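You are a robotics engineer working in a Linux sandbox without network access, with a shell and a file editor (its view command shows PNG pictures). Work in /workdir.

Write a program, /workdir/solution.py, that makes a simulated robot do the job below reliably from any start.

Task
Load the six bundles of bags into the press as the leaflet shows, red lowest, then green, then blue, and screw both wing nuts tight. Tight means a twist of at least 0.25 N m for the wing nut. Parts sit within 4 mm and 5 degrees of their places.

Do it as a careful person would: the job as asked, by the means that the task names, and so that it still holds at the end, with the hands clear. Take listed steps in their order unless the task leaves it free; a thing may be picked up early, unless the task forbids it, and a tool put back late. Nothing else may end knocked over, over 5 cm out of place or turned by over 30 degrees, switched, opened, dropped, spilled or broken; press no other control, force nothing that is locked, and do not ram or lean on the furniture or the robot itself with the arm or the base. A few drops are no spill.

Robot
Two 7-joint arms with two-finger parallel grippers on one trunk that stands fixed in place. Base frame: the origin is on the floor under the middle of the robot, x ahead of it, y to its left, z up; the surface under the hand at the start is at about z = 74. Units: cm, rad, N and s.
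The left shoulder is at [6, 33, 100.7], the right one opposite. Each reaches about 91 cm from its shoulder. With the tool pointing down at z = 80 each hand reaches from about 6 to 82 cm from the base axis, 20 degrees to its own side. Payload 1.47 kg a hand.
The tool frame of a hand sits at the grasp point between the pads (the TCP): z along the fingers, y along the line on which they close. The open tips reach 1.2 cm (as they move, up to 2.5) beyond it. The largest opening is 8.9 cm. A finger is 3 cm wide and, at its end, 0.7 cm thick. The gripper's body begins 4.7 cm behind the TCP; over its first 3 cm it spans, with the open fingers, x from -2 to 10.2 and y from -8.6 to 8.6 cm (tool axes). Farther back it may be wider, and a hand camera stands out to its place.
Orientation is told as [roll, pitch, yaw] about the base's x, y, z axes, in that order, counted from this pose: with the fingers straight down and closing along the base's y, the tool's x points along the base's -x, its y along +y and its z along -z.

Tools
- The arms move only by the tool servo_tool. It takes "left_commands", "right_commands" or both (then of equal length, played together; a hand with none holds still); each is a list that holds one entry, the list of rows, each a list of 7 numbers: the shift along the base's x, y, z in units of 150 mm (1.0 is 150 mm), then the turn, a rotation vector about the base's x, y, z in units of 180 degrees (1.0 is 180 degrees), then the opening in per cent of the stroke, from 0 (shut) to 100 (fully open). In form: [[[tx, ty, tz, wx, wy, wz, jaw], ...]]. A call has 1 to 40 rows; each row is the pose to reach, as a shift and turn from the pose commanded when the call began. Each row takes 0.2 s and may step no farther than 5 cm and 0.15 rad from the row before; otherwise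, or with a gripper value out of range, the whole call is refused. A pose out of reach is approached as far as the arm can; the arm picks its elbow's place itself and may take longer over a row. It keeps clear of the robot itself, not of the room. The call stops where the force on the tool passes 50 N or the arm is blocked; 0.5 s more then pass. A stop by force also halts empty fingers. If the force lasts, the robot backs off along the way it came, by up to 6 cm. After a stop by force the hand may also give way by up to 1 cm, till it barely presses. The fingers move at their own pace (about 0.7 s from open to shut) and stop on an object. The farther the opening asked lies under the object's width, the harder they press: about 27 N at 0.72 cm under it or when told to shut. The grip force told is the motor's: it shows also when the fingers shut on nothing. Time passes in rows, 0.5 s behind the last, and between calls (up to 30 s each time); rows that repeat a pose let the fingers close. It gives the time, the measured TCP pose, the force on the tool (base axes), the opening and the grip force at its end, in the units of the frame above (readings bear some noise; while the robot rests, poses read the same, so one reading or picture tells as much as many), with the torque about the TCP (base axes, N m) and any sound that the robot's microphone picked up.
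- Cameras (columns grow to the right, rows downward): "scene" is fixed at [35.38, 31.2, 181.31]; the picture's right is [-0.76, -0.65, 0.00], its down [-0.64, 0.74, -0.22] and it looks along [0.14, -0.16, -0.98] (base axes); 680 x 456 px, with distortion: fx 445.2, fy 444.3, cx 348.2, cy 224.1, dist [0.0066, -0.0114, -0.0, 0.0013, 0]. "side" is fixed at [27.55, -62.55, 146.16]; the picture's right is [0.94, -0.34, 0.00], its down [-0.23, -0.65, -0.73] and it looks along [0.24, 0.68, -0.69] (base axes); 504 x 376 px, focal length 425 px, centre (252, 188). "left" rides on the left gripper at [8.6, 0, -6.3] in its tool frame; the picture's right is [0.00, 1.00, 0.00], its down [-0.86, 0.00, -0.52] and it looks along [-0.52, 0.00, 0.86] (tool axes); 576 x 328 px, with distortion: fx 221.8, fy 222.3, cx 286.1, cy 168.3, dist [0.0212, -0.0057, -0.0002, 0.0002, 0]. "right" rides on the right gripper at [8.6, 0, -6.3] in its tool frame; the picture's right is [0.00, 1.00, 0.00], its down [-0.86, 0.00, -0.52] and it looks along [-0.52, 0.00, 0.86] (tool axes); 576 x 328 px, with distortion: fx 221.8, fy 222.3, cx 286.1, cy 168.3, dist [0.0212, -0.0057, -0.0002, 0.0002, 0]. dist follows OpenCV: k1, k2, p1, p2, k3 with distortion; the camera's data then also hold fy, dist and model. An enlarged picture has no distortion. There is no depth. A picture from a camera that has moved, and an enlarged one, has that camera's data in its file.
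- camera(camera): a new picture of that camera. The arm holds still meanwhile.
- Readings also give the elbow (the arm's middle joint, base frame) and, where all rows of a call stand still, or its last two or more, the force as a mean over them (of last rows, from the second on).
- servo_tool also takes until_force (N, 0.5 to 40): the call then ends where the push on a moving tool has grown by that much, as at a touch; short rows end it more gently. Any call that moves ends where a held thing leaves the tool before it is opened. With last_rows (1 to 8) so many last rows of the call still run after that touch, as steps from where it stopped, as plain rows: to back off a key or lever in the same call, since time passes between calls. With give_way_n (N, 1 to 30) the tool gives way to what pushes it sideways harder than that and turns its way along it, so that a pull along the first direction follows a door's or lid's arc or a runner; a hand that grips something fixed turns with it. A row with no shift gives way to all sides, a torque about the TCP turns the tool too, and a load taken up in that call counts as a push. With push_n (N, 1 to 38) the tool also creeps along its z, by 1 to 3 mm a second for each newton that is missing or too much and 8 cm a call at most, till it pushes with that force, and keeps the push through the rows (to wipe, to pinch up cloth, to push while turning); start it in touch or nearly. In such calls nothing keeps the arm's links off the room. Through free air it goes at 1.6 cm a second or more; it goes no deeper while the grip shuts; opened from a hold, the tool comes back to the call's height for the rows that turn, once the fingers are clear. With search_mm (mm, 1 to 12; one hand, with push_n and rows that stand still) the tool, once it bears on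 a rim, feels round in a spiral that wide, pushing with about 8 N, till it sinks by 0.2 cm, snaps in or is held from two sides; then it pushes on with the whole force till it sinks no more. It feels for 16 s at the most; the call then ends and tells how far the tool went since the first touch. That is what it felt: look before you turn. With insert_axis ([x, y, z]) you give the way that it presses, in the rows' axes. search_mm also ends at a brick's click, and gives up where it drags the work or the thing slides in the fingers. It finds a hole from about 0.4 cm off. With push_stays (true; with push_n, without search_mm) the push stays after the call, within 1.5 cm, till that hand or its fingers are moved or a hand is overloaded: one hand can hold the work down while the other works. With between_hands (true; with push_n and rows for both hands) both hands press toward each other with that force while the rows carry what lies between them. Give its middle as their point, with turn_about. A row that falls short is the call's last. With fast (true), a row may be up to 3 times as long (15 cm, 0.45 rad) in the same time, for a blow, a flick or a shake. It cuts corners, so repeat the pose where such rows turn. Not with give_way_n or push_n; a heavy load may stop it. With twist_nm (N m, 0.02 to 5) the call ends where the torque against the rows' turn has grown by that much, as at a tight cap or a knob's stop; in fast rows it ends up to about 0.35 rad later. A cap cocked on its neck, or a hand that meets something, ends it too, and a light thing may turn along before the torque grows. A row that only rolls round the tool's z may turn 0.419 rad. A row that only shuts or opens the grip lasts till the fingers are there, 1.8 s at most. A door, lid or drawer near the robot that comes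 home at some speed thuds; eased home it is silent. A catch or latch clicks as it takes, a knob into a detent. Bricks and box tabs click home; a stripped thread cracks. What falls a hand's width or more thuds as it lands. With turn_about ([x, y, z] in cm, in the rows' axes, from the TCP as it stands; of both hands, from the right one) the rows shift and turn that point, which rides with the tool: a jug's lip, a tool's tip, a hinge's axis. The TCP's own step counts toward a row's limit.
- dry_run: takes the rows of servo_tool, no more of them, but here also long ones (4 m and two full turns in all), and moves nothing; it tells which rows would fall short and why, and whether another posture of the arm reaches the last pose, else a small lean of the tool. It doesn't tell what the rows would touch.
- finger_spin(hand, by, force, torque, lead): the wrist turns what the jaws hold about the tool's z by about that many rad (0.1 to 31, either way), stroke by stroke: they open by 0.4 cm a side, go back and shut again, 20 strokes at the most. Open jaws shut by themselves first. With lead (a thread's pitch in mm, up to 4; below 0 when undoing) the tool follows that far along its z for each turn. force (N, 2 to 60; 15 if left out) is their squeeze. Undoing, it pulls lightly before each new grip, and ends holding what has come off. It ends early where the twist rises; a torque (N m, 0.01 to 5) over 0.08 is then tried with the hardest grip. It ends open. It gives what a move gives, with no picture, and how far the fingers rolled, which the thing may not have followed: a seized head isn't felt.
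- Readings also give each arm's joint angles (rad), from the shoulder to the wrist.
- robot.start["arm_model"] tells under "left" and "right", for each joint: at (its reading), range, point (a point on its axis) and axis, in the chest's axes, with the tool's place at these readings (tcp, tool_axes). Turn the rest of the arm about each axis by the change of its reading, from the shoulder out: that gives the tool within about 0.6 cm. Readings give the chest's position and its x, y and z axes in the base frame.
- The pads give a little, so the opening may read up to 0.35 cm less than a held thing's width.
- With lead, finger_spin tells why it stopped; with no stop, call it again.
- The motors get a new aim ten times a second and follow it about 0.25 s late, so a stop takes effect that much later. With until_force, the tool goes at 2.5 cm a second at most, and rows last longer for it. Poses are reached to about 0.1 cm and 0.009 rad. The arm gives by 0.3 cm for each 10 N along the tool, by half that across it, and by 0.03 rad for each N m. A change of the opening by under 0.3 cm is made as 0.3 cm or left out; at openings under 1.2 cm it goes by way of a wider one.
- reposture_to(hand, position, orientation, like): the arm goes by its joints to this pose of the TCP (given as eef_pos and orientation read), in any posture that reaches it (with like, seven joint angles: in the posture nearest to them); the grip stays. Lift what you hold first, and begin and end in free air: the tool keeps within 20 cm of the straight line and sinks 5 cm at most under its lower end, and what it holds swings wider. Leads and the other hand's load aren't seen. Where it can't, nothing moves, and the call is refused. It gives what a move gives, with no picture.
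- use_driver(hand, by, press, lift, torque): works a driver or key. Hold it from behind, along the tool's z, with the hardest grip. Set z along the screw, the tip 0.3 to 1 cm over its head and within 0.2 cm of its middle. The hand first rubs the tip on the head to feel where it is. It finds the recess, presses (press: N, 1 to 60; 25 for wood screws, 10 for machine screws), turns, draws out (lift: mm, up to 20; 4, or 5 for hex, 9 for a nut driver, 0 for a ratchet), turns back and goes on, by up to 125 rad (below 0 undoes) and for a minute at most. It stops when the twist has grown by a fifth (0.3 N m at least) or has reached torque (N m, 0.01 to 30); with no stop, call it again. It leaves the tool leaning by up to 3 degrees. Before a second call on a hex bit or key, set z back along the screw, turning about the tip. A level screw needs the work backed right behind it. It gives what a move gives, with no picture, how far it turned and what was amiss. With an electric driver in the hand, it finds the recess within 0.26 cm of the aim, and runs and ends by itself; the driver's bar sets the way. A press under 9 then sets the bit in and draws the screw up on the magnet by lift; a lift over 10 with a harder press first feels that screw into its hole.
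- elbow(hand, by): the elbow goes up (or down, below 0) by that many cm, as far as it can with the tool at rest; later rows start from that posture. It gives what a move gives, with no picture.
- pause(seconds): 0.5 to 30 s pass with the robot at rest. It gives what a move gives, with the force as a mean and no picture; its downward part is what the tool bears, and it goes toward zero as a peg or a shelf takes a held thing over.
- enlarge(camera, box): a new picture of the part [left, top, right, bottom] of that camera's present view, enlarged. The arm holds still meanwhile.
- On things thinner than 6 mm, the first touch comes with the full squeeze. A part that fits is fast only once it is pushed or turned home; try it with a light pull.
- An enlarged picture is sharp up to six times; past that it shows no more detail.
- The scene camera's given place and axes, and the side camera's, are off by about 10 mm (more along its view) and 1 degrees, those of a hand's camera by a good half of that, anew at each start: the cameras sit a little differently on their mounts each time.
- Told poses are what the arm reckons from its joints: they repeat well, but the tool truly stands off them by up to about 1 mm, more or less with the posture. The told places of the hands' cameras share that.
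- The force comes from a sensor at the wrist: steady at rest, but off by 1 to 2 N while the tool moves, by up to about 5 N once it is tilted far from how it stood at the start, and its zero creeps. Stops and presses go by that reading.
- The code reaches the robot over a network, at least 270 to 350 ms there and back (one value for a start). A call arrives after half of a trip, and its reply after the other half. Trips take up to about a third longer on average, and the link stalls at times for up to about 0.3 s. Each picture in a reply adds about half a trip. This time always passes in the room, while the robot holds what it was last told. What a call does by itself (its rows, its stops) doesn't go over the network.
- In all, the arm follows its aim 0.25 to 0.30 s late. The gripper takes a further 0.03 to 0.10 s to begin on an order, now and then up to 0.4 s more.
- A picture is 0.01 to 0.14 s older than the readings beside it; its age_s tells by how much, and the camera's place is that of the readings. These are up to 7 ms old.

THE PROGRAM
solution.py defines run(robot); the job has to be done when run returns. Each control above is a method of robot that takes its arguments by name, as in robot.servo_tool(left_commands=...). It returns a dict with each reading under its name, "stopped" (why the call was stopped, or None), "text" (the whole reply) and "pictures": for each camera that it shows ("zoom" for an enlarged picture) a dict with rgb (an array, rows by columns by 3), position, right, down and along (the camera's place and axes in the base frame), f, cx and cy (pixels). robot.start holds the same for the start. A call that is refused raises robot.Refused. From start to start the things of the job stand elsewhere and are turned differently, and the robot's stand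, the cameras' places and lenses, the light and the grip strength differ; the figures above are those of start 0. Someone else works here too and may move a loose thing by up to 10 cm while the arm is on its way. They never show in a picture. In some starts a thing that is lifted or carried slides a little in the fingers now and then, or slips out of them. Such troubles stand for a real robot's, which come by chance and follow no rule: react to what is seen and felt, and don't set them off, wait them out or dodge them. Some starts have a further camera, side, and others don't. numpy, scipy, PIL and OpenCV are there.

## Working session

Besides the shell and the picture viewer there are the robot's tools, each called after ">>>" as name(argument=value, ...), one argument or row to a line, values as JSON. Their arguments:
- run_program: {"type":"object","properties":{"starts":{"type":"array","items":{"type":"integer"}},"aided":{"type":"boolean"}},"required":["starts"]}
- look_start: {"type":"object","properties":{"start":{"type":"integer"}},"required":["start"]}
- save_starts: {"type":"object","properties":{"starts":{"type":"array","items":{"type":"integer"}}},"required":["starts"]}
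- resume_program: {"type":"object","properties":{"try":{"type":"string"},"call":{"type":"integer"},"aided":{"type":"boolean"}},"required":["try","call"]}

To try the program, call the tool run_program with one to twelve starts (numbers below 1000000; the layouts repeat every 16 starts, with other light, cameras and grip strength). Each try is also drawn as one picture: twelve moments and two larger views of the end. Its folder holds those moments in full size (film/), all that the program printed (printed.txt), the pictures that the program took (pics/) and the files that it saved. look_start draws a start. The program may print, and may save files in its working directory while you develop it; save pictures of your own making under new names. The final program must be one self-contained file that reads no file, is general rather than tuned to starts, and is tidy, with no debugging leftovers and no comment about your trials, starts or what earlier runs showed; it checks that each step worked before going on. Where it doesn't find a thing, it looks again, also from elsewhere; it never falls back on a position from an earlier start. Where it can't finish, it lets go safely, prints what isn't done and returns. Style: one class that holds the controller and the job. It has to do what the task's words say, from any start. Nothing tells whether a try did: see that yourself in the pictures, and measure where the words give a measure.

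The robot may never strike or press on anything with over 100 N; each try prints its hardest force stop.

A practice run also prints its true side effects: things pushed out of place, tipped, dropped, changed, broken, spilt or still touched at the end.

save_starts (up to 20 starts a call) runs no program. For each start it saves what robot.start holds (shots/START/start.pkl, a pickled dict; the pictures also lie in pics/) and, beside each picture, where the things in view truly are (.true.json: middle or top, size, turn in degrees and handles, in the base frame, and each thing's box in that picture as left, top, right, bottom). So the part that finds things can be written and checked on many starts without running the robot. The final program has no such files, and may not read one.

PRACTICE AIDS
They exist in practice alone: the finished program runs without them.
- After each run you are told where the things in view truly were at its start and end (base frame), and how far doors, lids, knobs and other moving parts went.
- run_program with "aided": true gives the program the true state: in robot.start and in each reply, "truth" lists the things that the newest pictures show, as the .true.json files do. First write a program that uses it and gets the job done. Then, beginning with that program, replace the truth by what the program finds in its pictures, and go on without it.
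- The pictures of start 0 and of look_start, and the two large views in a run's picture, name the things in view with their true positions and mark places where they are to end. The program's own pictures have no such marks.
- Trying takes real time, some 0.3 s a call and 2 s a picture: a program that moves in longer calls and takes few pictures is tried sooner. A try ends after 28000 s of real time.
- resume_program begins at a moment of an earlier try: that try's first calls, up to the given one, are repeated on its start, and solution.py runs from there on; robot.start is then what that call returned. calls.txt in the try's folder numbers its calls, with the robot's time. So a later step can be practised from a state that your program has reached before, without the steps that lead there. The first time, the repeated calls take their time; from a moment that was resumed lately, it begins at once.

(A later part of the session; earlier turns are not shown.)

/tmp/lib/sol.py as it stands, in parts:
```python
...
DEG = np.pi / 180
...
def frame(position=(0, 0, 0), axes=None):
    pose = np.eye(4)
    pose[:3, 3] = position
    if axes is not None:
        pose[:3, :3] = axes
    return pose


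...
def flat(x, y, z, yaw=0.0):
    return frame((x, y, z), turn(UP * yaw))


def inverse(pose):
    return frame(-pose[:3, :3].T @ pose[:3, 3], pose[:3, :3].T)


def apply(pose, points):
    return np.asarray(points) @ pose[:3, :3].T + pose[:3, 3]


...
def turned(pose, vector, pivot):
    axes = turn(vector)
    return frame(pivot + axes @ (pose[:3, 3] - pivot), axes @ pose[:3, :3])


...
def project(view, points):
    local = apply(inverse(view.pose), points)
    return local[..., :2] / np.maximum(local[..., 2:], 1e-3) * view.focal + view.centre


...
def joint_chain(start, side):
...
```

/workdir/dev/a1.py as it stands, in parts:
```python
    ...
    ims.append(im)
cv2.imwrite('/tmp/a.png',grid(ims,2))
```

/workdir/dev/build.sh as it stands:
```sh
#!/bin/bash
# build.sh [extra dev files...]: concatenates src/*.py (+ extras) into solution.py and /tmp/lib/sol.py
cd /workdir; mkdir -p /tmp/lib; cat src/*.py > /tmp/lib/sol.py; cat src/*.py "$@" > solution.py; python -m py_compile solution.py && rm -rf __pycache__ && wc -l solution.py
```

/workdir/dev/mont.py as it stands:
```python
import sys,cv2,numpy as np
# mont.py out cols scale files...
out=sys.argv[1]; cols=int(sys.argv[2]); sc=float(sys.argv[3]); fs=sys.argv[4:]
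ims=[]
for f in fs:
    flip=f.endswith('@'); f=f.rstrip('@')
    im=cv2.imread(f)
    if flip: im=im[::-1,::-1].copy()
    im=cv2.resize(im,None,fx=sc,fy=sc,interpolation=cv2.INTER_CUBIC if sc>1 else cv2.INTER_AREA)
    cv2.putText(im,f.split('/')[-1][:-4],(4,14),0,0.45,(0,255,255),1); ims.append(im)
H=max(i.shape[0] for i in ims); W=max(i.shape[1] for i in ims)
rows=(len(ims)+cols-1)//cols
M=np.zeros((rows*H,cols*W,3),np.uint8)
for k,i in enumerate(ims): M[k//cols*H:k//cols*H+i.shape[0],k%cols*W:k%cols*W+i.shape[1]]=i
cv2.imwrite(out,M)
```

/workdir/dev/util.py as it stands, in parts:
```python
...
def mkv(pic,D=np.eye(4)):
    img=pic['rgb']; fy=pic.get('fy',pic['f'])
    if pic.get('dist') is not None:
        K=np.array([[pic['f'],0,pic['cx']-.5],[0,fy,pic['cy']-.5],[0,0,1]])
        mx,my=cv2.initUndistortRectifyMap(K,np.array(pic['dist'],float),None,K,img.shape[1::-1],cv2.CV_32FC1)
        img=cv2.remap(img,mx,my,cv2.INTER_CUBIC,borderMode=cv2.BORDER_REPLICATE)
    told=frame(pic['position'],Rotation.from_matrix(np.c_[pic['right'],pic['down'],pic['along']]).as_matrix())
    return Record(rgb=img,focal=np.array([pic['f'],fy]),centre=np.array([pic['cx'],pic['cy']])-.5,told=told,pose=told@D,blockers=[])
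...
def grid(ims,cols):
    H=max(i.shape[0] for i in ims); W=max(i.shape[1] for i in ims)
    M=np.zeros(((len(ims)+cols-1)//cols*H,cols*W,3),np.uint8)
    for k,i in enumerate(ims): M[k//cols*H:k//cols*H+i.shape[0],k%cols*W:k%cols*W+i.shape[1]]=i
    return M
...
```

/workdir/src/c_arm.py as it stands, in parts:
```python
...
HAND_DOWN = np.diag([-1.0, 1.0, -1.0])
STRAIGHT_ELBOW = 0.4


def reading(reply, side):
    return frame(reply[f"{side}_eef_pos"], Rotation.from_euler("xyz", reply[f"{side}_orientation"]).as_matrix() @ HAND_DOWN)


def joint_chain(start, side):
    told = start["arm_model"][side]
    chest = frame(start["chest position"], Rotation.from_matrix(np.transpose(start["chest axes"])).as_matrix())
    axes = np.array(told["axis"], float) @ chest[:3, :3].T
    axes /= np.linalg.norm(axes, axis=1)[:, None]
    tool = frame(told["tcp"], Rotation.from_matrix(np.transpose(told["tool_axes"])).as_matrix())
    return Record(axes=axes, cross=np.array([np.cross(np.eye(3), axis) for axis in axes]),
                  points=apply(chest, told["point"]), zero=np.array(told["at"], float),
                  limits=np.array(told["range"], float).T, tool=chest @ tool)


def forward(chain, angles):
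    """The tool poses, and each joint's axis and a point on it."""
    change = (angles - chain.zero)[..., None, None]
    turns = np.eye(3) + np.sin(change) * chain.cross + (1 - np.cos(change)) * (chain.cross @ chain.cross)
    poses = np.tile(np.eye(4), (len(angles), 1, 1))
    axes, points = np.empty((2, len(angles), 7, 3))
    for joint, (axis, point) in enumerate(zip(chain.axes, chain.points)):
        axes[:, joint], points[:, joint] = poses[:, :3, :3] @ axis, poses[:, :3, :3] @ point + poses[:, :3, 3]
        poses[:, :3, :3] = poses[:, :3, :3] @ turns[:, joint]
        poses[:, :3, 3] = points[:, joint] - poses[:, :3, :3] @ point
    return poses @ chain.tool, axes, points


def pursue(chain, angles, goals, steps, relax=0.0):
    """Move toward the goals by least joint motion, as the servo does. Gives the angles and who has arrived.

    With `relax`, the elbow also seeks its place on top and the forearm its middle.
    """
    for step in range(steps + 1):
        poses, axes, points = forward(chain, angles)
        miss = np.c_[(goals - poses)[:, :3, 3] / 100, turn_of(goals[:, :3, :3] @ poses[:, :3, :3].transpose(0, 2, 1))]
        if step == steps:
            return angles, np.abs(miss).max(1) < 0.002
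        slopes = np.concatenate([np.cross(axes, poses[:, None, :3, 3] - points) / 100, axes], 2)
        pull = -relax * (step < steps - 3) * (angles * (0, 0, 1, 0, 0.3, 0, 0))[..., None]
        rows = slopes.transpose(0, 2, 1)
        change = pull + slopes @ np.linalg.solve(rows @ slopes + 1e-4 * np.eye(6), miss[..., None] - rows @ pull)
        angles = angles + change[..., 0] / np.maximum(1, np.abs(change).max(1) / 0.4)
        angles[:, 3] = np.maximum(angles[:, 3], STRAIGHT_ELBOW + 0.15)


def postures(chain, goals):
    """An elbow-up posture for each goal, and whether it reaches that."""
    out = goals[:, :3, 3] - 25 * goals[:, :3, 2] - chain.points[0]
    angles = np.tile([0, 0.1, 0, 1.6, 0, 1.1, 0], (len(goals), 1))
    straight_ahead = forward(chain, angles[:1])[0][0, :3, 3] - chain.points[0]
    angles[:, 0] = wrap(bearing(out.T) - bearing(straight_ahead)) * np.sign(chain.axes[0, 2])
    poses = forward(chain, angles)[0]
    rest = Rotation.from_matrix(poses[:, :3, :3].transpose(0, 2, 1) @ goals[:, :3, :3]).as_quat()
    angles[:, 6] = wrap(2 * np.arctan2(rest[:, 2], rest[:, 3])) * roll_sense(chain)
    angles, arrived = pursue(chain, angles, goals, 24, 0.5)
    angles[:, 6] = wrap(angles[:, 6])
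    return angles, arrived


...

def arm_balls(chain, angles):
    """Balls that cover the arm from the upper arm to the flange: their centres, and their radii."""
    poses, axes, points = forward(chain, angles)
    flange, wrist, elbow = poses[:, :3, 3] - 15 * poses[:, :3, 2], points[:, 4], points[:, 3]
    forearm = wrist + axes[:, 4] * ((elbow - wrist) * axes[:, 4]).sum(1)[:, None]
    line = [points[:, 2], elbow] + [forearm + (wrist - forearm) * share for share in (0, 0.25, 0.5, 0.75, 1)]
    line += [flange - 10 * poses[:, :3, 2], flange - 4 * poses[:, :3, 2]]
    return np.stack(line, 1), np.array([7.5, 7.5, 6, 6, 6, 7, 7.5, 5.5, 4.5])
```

>>> run_program(
  starts=[14],
  aided=true,
)

```text
start 14: the program ran to its end; ended at 45 s after 30 calls; force stops 0; side effects: none; picture: runs/010_start14/film.png
truly, at the start (base frame, cm): press bed middle [60.6, 15.9, 83.1], turned -96.0 degrees; red banded bundle middle [67.7, 48.4, 75.1], turned -65.0 degrees; red banded bundle middle [64.1, -12.5, 75.1], turned -82.0 degrees; press board middle [47.6, 42.9, 74.8], turned -86.0 degrees; green banded bundle middle [65.0, -1.4, 75.1], turned -84.0 degrees; green banded bundle middle [67.1, 40.0, 75.1], turned -90.0 degrees; press board middle [44.2, -10.6, 74.8], turned 173.0 degrees; blue banded bundle middle [62.4, 33.1, 75.1], turned -88.0 degrees; blue banded bundle middle [53.1, -28.0, 75.1], turned 170.0 degrees; top board middle [42.0, 14.7, 75.1], turned -103.0 degrees; press beam middle [85.1, 45.9, 74.8], turned 21.0 degrees; rubber buffer middle [75.4, 25.1, 74.9], turned -17.0 degrees; rubber buffer middle [53.6, 0.3, 74.9], turned -142.0 degrees; washer middle [73.5, -0.5, 75.9], turned -90.0 degrees; washer middle [73.5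, -6.5, 75.9], turned -90.0 degrees; wing nut middle [75.4, -30.7, 74.9], turned -177.0 degrees
truly, at the end (base frame, cm): press bed middle [60.6, 15.9, 83.1], turned -96.0 degrees; red banded bundle middle [67.7, 48.4, 75.1], turned -65.0 degrees; red banded bundle middle [64.1, -12.5, 75.1], turned -82.0 degrees; press board middle [47.6, 42.9, 74.8], turned -86.0 degrees; green banded bundle middle [65.0, -1.4, 75.1], turned -84.0 degrees; green banded bundle middle [67.1, 40.0, 75.1], turned -90.0 degrees; press board middle [44.2, -10.6, 74.8], turned 173.0 degrees; blue banded bundle middle [62.4, 33.1, 75.1], turned -88.0 degrees; blue banded bundle middle [53.1, -28.0, 75.1], turned 170.0 degrees; top board middle [42.0, 14.7, 75.1], turned -103.0 degrees; press beam middle [85.1, 45.9, 74.8], turned 21.0 degrees; rubber buffer middle [75.4, 25.1, 74.9], turned -17.0 degrees; rubber buffer middle [53.6, 0.3, 74.9], turned -142.0 degrees; washer middle [73.5, -0.5, 75.9], turned -90.0 degrees; washer middle [73.5, -6.5, 75.9], turned -90.0 degrees; wing nut middle [75.4, -30.7, 74.9], turned -177.0 degrees
[ 35.  21. 109.] None
[ 76. -12. 106.] None
[ 50.  33. 125.] None
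[ 87. -38. 119.] None
[ 79.   2. 125.] None
[ 86. -21. 125.] None
[ 86.  -4. 110.] None
[ 90. -20. 110.] None
[ 68.  14. 129.] None
[ 85. -25. 114.] None
```

```bash
cd /workdir/dev && cat > a2.py <<'E'
from util import *
d=pickle.load(open('../runs/010_start14/data.pkl','rb')); S=d['start']; ch=joint_chain(S,'right')
def link_frames(q):
    T=np.eye(4); out=[]
    for a,p,dd in zip(ch.axes,ch.points,q-ch.zero):
        T=T@turned(np.eye(4),a*dd,p); out.append(T)
    return out
Z=link_frames(np.zeros(7)); log=d['log'][2:]
ims=[]
for link,(z0,z1) in {2:(108,138),3:(122,152),4:(140,172),5:(158,180)}.items():
    g=np.mgrid[-12:18:.5,-50:-18:.5,z0:z1:.5]; P=g.reshape(3,-1).T; free=np.zeros(len(P),int)
    for pic,q in log:
        v=mkv(pic); T=link_frames(np.array(q))[link]@inverse(Z[link]); u=np.round(project(v,apply(T,P))).astype(int)
        f=v.rgb.astype(float); m=(f.max(2)-f.min(2))>.3*f.max(2); H,W=m.shape; ok=(u>=0).all(1)&(u[:,0]<W)&(u[:,1]<H)
        free[ok]+=m[u[ok,1],u[ok,0]]
    occ=(free<1).reshape(g.shape[1:])
    for ax in(0,1):
        im=np.minimum(255,occ.sum(ax)*12).astype(np.uint8).T[::-1]; im=cv2.cvtColor(cv2.resize(im,None,fx=5,fy=5,interpolation=0),8)
        o=(-50,-12)[ax]
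        for t in range(-50,20,5):
            c=t+(-33%5 if ax==0 else 0); x=int((c-o)*10); cv2.line(im,(x,0),(x,400),(0,0,200),1); cv2.putText(im,str(c+33 if ax==0 else c),(x,10),0,.35,(0,255,255))
        for t in range(110,180,10): y=int((z1-t)*10); cv2.line(im,(0,y),(400,y),(0,160,0),1); cv2.putText(im,str(t),(0,y),0,.35,(0,255,255))
        ims.append(im)
cv2.imwrite('/tmp/a.png',grid(ims,4)); cv2.imwrite('/tmp/b.png',grid([cv2.resize(p['rgb'][:,:,::-1],None,fx=.6,fy=.6) for p,q in log[0:16:2]],4))
E
python a2.py; python mont.py /tmp/c.png 1 1 /tmp/a.png /tmp/b.png
```

```text
(no output)
```

View /tmp/c.png

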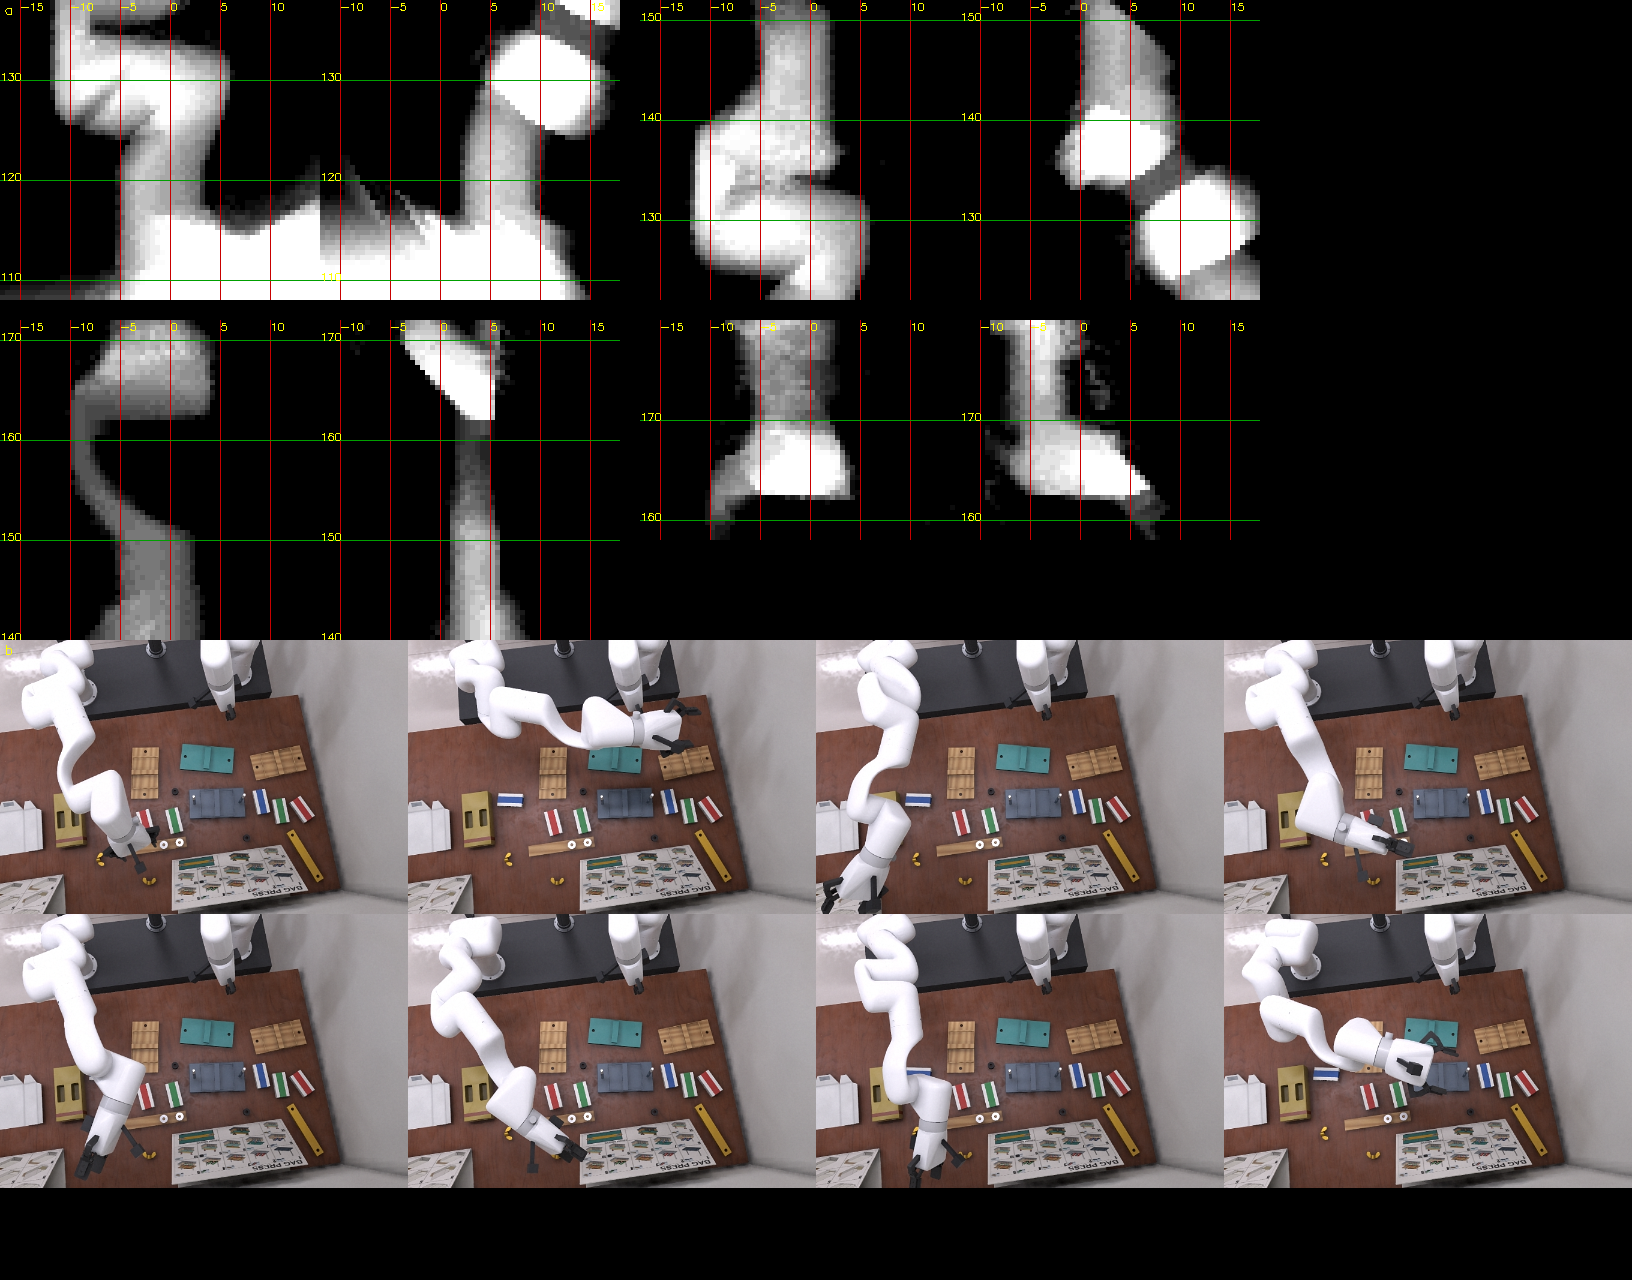

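```bash
cd /workdir && python - <<'E'
import re
s=open('src/c_arm.py').read()
a=s.index('def joint_chain'); b=s.index('def pursue')
s=s[:a]+'''def joint_chain(start, side):
    """The arm's axes, joints, tool and covering balls in the base frame, with all joints at zero."""
    told = start["arm_model"][side]
    chest = frame(start["chest position"], Rotation.from_matrix(np.transpose(start["chest axes"])).as_matrix())
    axes = np.array(told["axis"], float) @ chest[:3, :3].T
    tool = frame(told["tcp"], Rotation.from_matrix(np.transpose(told["tool_axes"])).as_matrix())
    chain = Record(axes=axes / np.linalg.norm(axes, axis=1)[:, None], points=apply(chest, told["point"]),
                   tool=chest @ tool, limits=np.array(told["range"], float).T)
    chain.tool, chain.axes, chain.points, _ = (values[0] for values in forward(chain, -np.array([told["at"]])))
    chain.balls = chain.points[0] + BALLS[:, 1:4] * (1, np.sign(chain.points[0, 1]), 1)
    return chain


def forward(chain, angles):
    """The tool poses, each joint's axis and a point on it, and how each link has moved."""
    cross = np.cross(np.eye(3), chain.axes[:, None])
    angles = angles[..., None, None]
    turns = np.eye(3) + np.sin(angles) * cross + (1 - np.cos(angles)) * (cross @ cross)
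    links = np.tile(np.eye(4), (len(angles), 7, 1, 1))
    links[..., :3, :3], links[..., :3, 3] = turns, chain.points - (turns @ chain.points[..., None])[..., 0]
    for joint in range(1, 7):
        links[:, joint] = links[:, joint - 1] @ links[:, joint]
    axes, points = ((links[..., :3, :3] @ vectors[..., None])[..., 0] for vectors in (chain.axes, chain.points))
    return links[:, 6] @ chain.tool, axes, points + links[..., :3, 3], links


def arm_balls(chain, angles):
    links = forward(chain, angles)[3][:, BALLS[:, 0].astype(int)]
    return (links[..., :3, :3] @ chain.balls[..., None])[..., 0] + links[..., :3, 3]


'''+s[b:s.index('def arm_balls')].rstrip()+'\n'
s=s.replace('STRAIGHT_ELBOW = 0.4\n','''STRAIGHT_ELBOW = 0.4
BALLS = np.array([      # they cover the arm: link, place from the shoulder (ahead, outward, up) and radius
    (2, 0, 0, 19, 5), (2, 5.3, 7, 29.3, 6), (2, 5.3, -1, 29.3, 6), (3, -2.5, 7, 36.5, 5.5), (3, -2.5, 0, 37, 5.5),
    (3, -2.5, 0, 46, 5), (4, -2.5, 5, 54, 4.5), (4, -2.5, 6.5, 62.5, 4.5), (4, -2.5, 0, 63.5, 5.5),
    (5, -10.1, 0, 65, 5.5), (5, -10.1, 0, 71, 4.8)])
''')
s=s.replace("        poses, axes, points = forward(chain, angles)\n        miss","        poses, axes, points, _ = forward(chain, angles)\n        miss")
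s=s.replace("def pursue(chain, angles, goals, steps, relax=0.0):","def pursue(chain, angles, goals, steps, swing=None):")
s=s.replace("With `relax`, the elbow also seeks its place on top and the forearm its middle.","With `swing`, the upper arm's roll also seeks that angle and the forearm's its middle.")
s=s.replace("        pull = -relax * (step < steps - 3) * (angles * (0, 0, 1, 0, 0.3, 0, 0))[..., None]\n","""        pull = np.zeros((len(angles), 7, 1))
        if swing is not None and step < steps - 3:
            pull[:, 2, 0], pull[:, 4, 0] = 0.6 * (swing - angles[:, 2]), -0.12 * angles[:, 4]
""")
s=s.replace("def postures(chain, goals):","def postures(chain, goals, swing=0.0):").replace("pursue(chain, angles, goals, 24, 0.5)","pursue(chain, angles, goals, 24, swing)")
open('src/c_arm.py','w').write(s)
E
dev/build.sh; cd dev; cat > c1.py <<'E'
from util import *
NM={'red banded bundle':'red','green banded bundle':'green','blue banded bundle':'blue','press board':'wood','top board':'teal','press beam':'yellow','press bed':'slate','rubber buffer':'black','washer':'washer'}
def samples(v,things):
    out={}
    for t in things:
        c=NM.get(t['name']); 
        if not c: continue
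        T=flat(*t['centre'][:2],74,t['yaw']*DEG)
        pts={'wood':[(x,y,.8) for x in(-8,-4,4,8) for y in(-3,2)],'teal':[(x,y,1.4) for x in(-6,6) for y in(-3,3)],'yellow':[(x,0,1.6) for x in(-6,0,6)],'slate':[(x,y,2) for x in(-4,4) for y in(-3,3)],'black':[(.9,0,1.8),(-.9,0,1.8),(0,.9,1.8)],'washer':[(1,0,2.1),(-1,0,2.1),(0,1,2.1)]}.get(c,[(0,y,2.2) for y in(-3,0,3)])
        for cc,pp in [(c,pts)]+([('white',[(x,y,2.2) for x in(-1.9,1.9) for y in(-3,3)])] if 'bundle' in t['name'] else []):
            u=np.round(project(v,apply(T,pp))).astype(int); ok=((u>=0)&(u<v.rgb.shape[1::-1])).all(1)
            if ok.all(): out.setdefault(cc,[]).append(np.median(v.rgb[u[:,1],u[:,0]],0))
    return {k:np.median(x,0) for k,x in out.items()}
def tablecol(rgb):
    f=rgb.reshape(-1,3).astype(float); r,g,b=f.T
    m=(r>1.3*g)&(r<2.3*g)&(g>.95*b)&(g<1.7*b)&(r>35); return np.median(f[m],0),m.mean()
if __name__=='__main__':
  for s in(16,17,18,19):
    d=pickle.load(open(f'../runs/008_start{s}/data.pkl','rb')); th=list({(t['name'],tuple(t['centre'])):t for t in d['truth']}.values())
    for n,c,p,r in d['log']:
        if n in('scene','survey0','calib1'):
            v=mkv(p); sm=samples(v,th); print(s,n[:3],c[:1],'tab',tablecol(v.rgb)[0].astype(int),' '.join(f'{k[:3]}{",".join(str(int(a)) for a in x)}' for k,x in sorted(sm.items()) if k in('white','wood','slate','yellow','red','black','washer')))
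  for s in range(16):
    S=pickle.load(open(f'../shots/{s}/start.pkl','rb')); print(s,[ (c[0],tablecol(p['rgb'])[0].astype(int).tolist()) for c,p in S['pictures'].items()])
E
python c1.py; python - <<'E'
from util import *
d=pickle.load(open(f'../runs/008_start19/data.pkl','rb'))
cv2.imwrite('/tmp/a.png',grid([p['rgb'][:,:,::-1] for n,c,p,r in d['log'] if n[:3]=='sur' or n in('calib0','calib1','calib2')],3)[:328*4])
E
```

```text
442 solution.py
16 sce s tab [106  66  50] bla65,45,36 red187,142,136 sla77,85,95 was148,121,91 whi118,81,72 woo195,164,131 yel183,141,50
16 sur l tab [122  76  57] bla55,49,47 red191,67,61 sla92,98,110 was152,141,131 whi237,227,219 woo195,148,104 yel208,155,46
16 cal l tab [114  69  52] bla40,37,36 red150,51,43 sla83,88,96 whi206,190,179 woo144,102,62 yel183,135,39
16 sur r tab [145  88  65] red240,93,84 sla97,108,122 was171,161,151 whi255,255,255 woo216,164,111
16 cal r tab [129  81  63] red220,90,85 sla88,95,103 whi234,228,212 woo196,148,95
17 sce s tab [78 52 40] bla45,39,38 red123,42,40 sla56,68,78 was95,81,67 whi157,158,156 woo144,128,106 yel115,90,37
17 sur l tab [111  72  53] bla23,21,20 red170,59,54 sla83,99,112 was93,77,68 whi124,144,130 woo129,97,60 yel201,161,49
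17 cal l tab [124  81  61] bla104,77,70 red160,64,58 sla92,107,118 whi188,180,171 woo149,113,71 yel200,160,50
17 sur r tab [130  88  69] bla63,67,70 sla90,112,130 was163,162,151 whi253,252,252 woo200,167,118
17 cal r tab [109  76  61] bla58,60,63 red168,59,59 sla72,88,101 whi212,224,223 woo161,133,91 yel186,154,48
18 sce s tab [102  66  50] bla88,57,42 red151,65,61 sla68,79,89 was151,121,81 whi86,66,68 woo173,144,105 yel95,69,9
18 sur l tab [139  87  66] bla74,49,35 red255,234,226 sla100,111,123 was138,109,79 whi102,109,98 woo203,155,108 yel233,177,53
18 cal l tab [126  77  56] bla61,46,40 red199,138,129 sla94,103,113 whi59,66,87 woo169,128,82 yel214,162,43
18 sur r tab [120  76  55] sla81,95,106 was136,127,106 whi233,234,226 woo192,155,110
18 cal r tab [123  80  60] sla81,92,102 whi83,118,123 woo187,147,97
19 sce s tab [102  64  47] bla76,55,45 red171,122,110 sla72,79,83 was128,95,61 whi76,63,49 woo163,121,80 yel164,126,47
19 sur l tab [122  69  48] bla79,53,42 red175,57,44 sla89,87,87 was112,72,53 whi152,117,106 woo199,136,82
19 cal l tab [119  66  44] bla47,39,35 red168,48,37 sla92,90,90 whi228,197,171 woo167,108,60 yel206,140,40
19 sur r tab [134  79  55] bla87,58,44 red203,65,54 sla95,102,108 was160,139,114 whi224,225,203 woo204,149,93
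19 cal r tab [114  69  49] bla109,98,90 red222,169,152 sla84,88,90 whi139,115,103 woo172,124,78
0 [('s', [74, 46, 33]), ('r', [146, 95, 71]), ('l', [145, 90, 66]), ('s', [116, 72, 53])]
1 [('s', [99, 59, 42]), ('r', [146, 92, 68]), ('l', [116, 74, 56]), ('s', [102, 64, 50])]
2 [('s', [117, 75, 54]), ('r', [144, 87, 62]), ('l', [131, 85, 61]), ('s', [100, 62, 44])]
3 [('s', [93, 63, 50]), ('r', [138, 86, 64]), ('l', [117, 77, 57]), ('s', [91, 56, 41])]
4 [('s', [99, 63, 47]), ('r', [117, 76, 56]), ('l', [121, 76, 56]), ('s', [114, 69, 49])]
5 [('s', [87, 57, 45]), ('r', [113, 79, 65]), ('l', [104, 69, 56]), ('s', [107, 70, 56])]
6 [('s', [102, 63, 45]), ('r', [140, 84, 58]), ('l', [127, 80, 56]), ('s', [102, 59, 38])]
7 [('s', [114, 73, 59]), ('r', [132, 82, 61]), ('l', [130, 82, 60]), ('s', [79, 49, 36])]
8 [('s', [116, 72, 53]), ('r', [139, 86, 63]), ('l', [137, 83, 62]), ('s', [112, 69, 51])]
9 [('s', [87, 55, 40]), ('r', [146, 93, 69]), ('l', [111, 70, 51]), ('s', [143, 92, 70])]
10 [('s', [107, 70, 57]), ('r', [123, 79, 60]), ('l', [113, 71, 53]), ('s', [80, 48, 35])]
11 [('s', [89, 55, 40]), ('r', [124, 80, 61]), ('l', [97, 62, 47]), ('s', [102, 65, 49])]
12 [('s', [88, 58, 46]), ('r', [132, 86, 65]), ('l', [122, 82, 61]), ('s', [110, 73, 57])]
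13 [('s', [93, 60, 47]), ('r', [140, 90, 69]), ('l', [120, 78, 57]), ('s', [114, 74, 54])]
14 [('s', [115, 76, 66]), ('r', [152, 97, 76]), ('l', [131, 84, 65]), ('s', [90, 57, 44])]
15 [('s', [91, 57, 41]), ('r', [136, 88, 69]), ('l', [128, 83, 62]), ('s', [95, 61, 46])]
```

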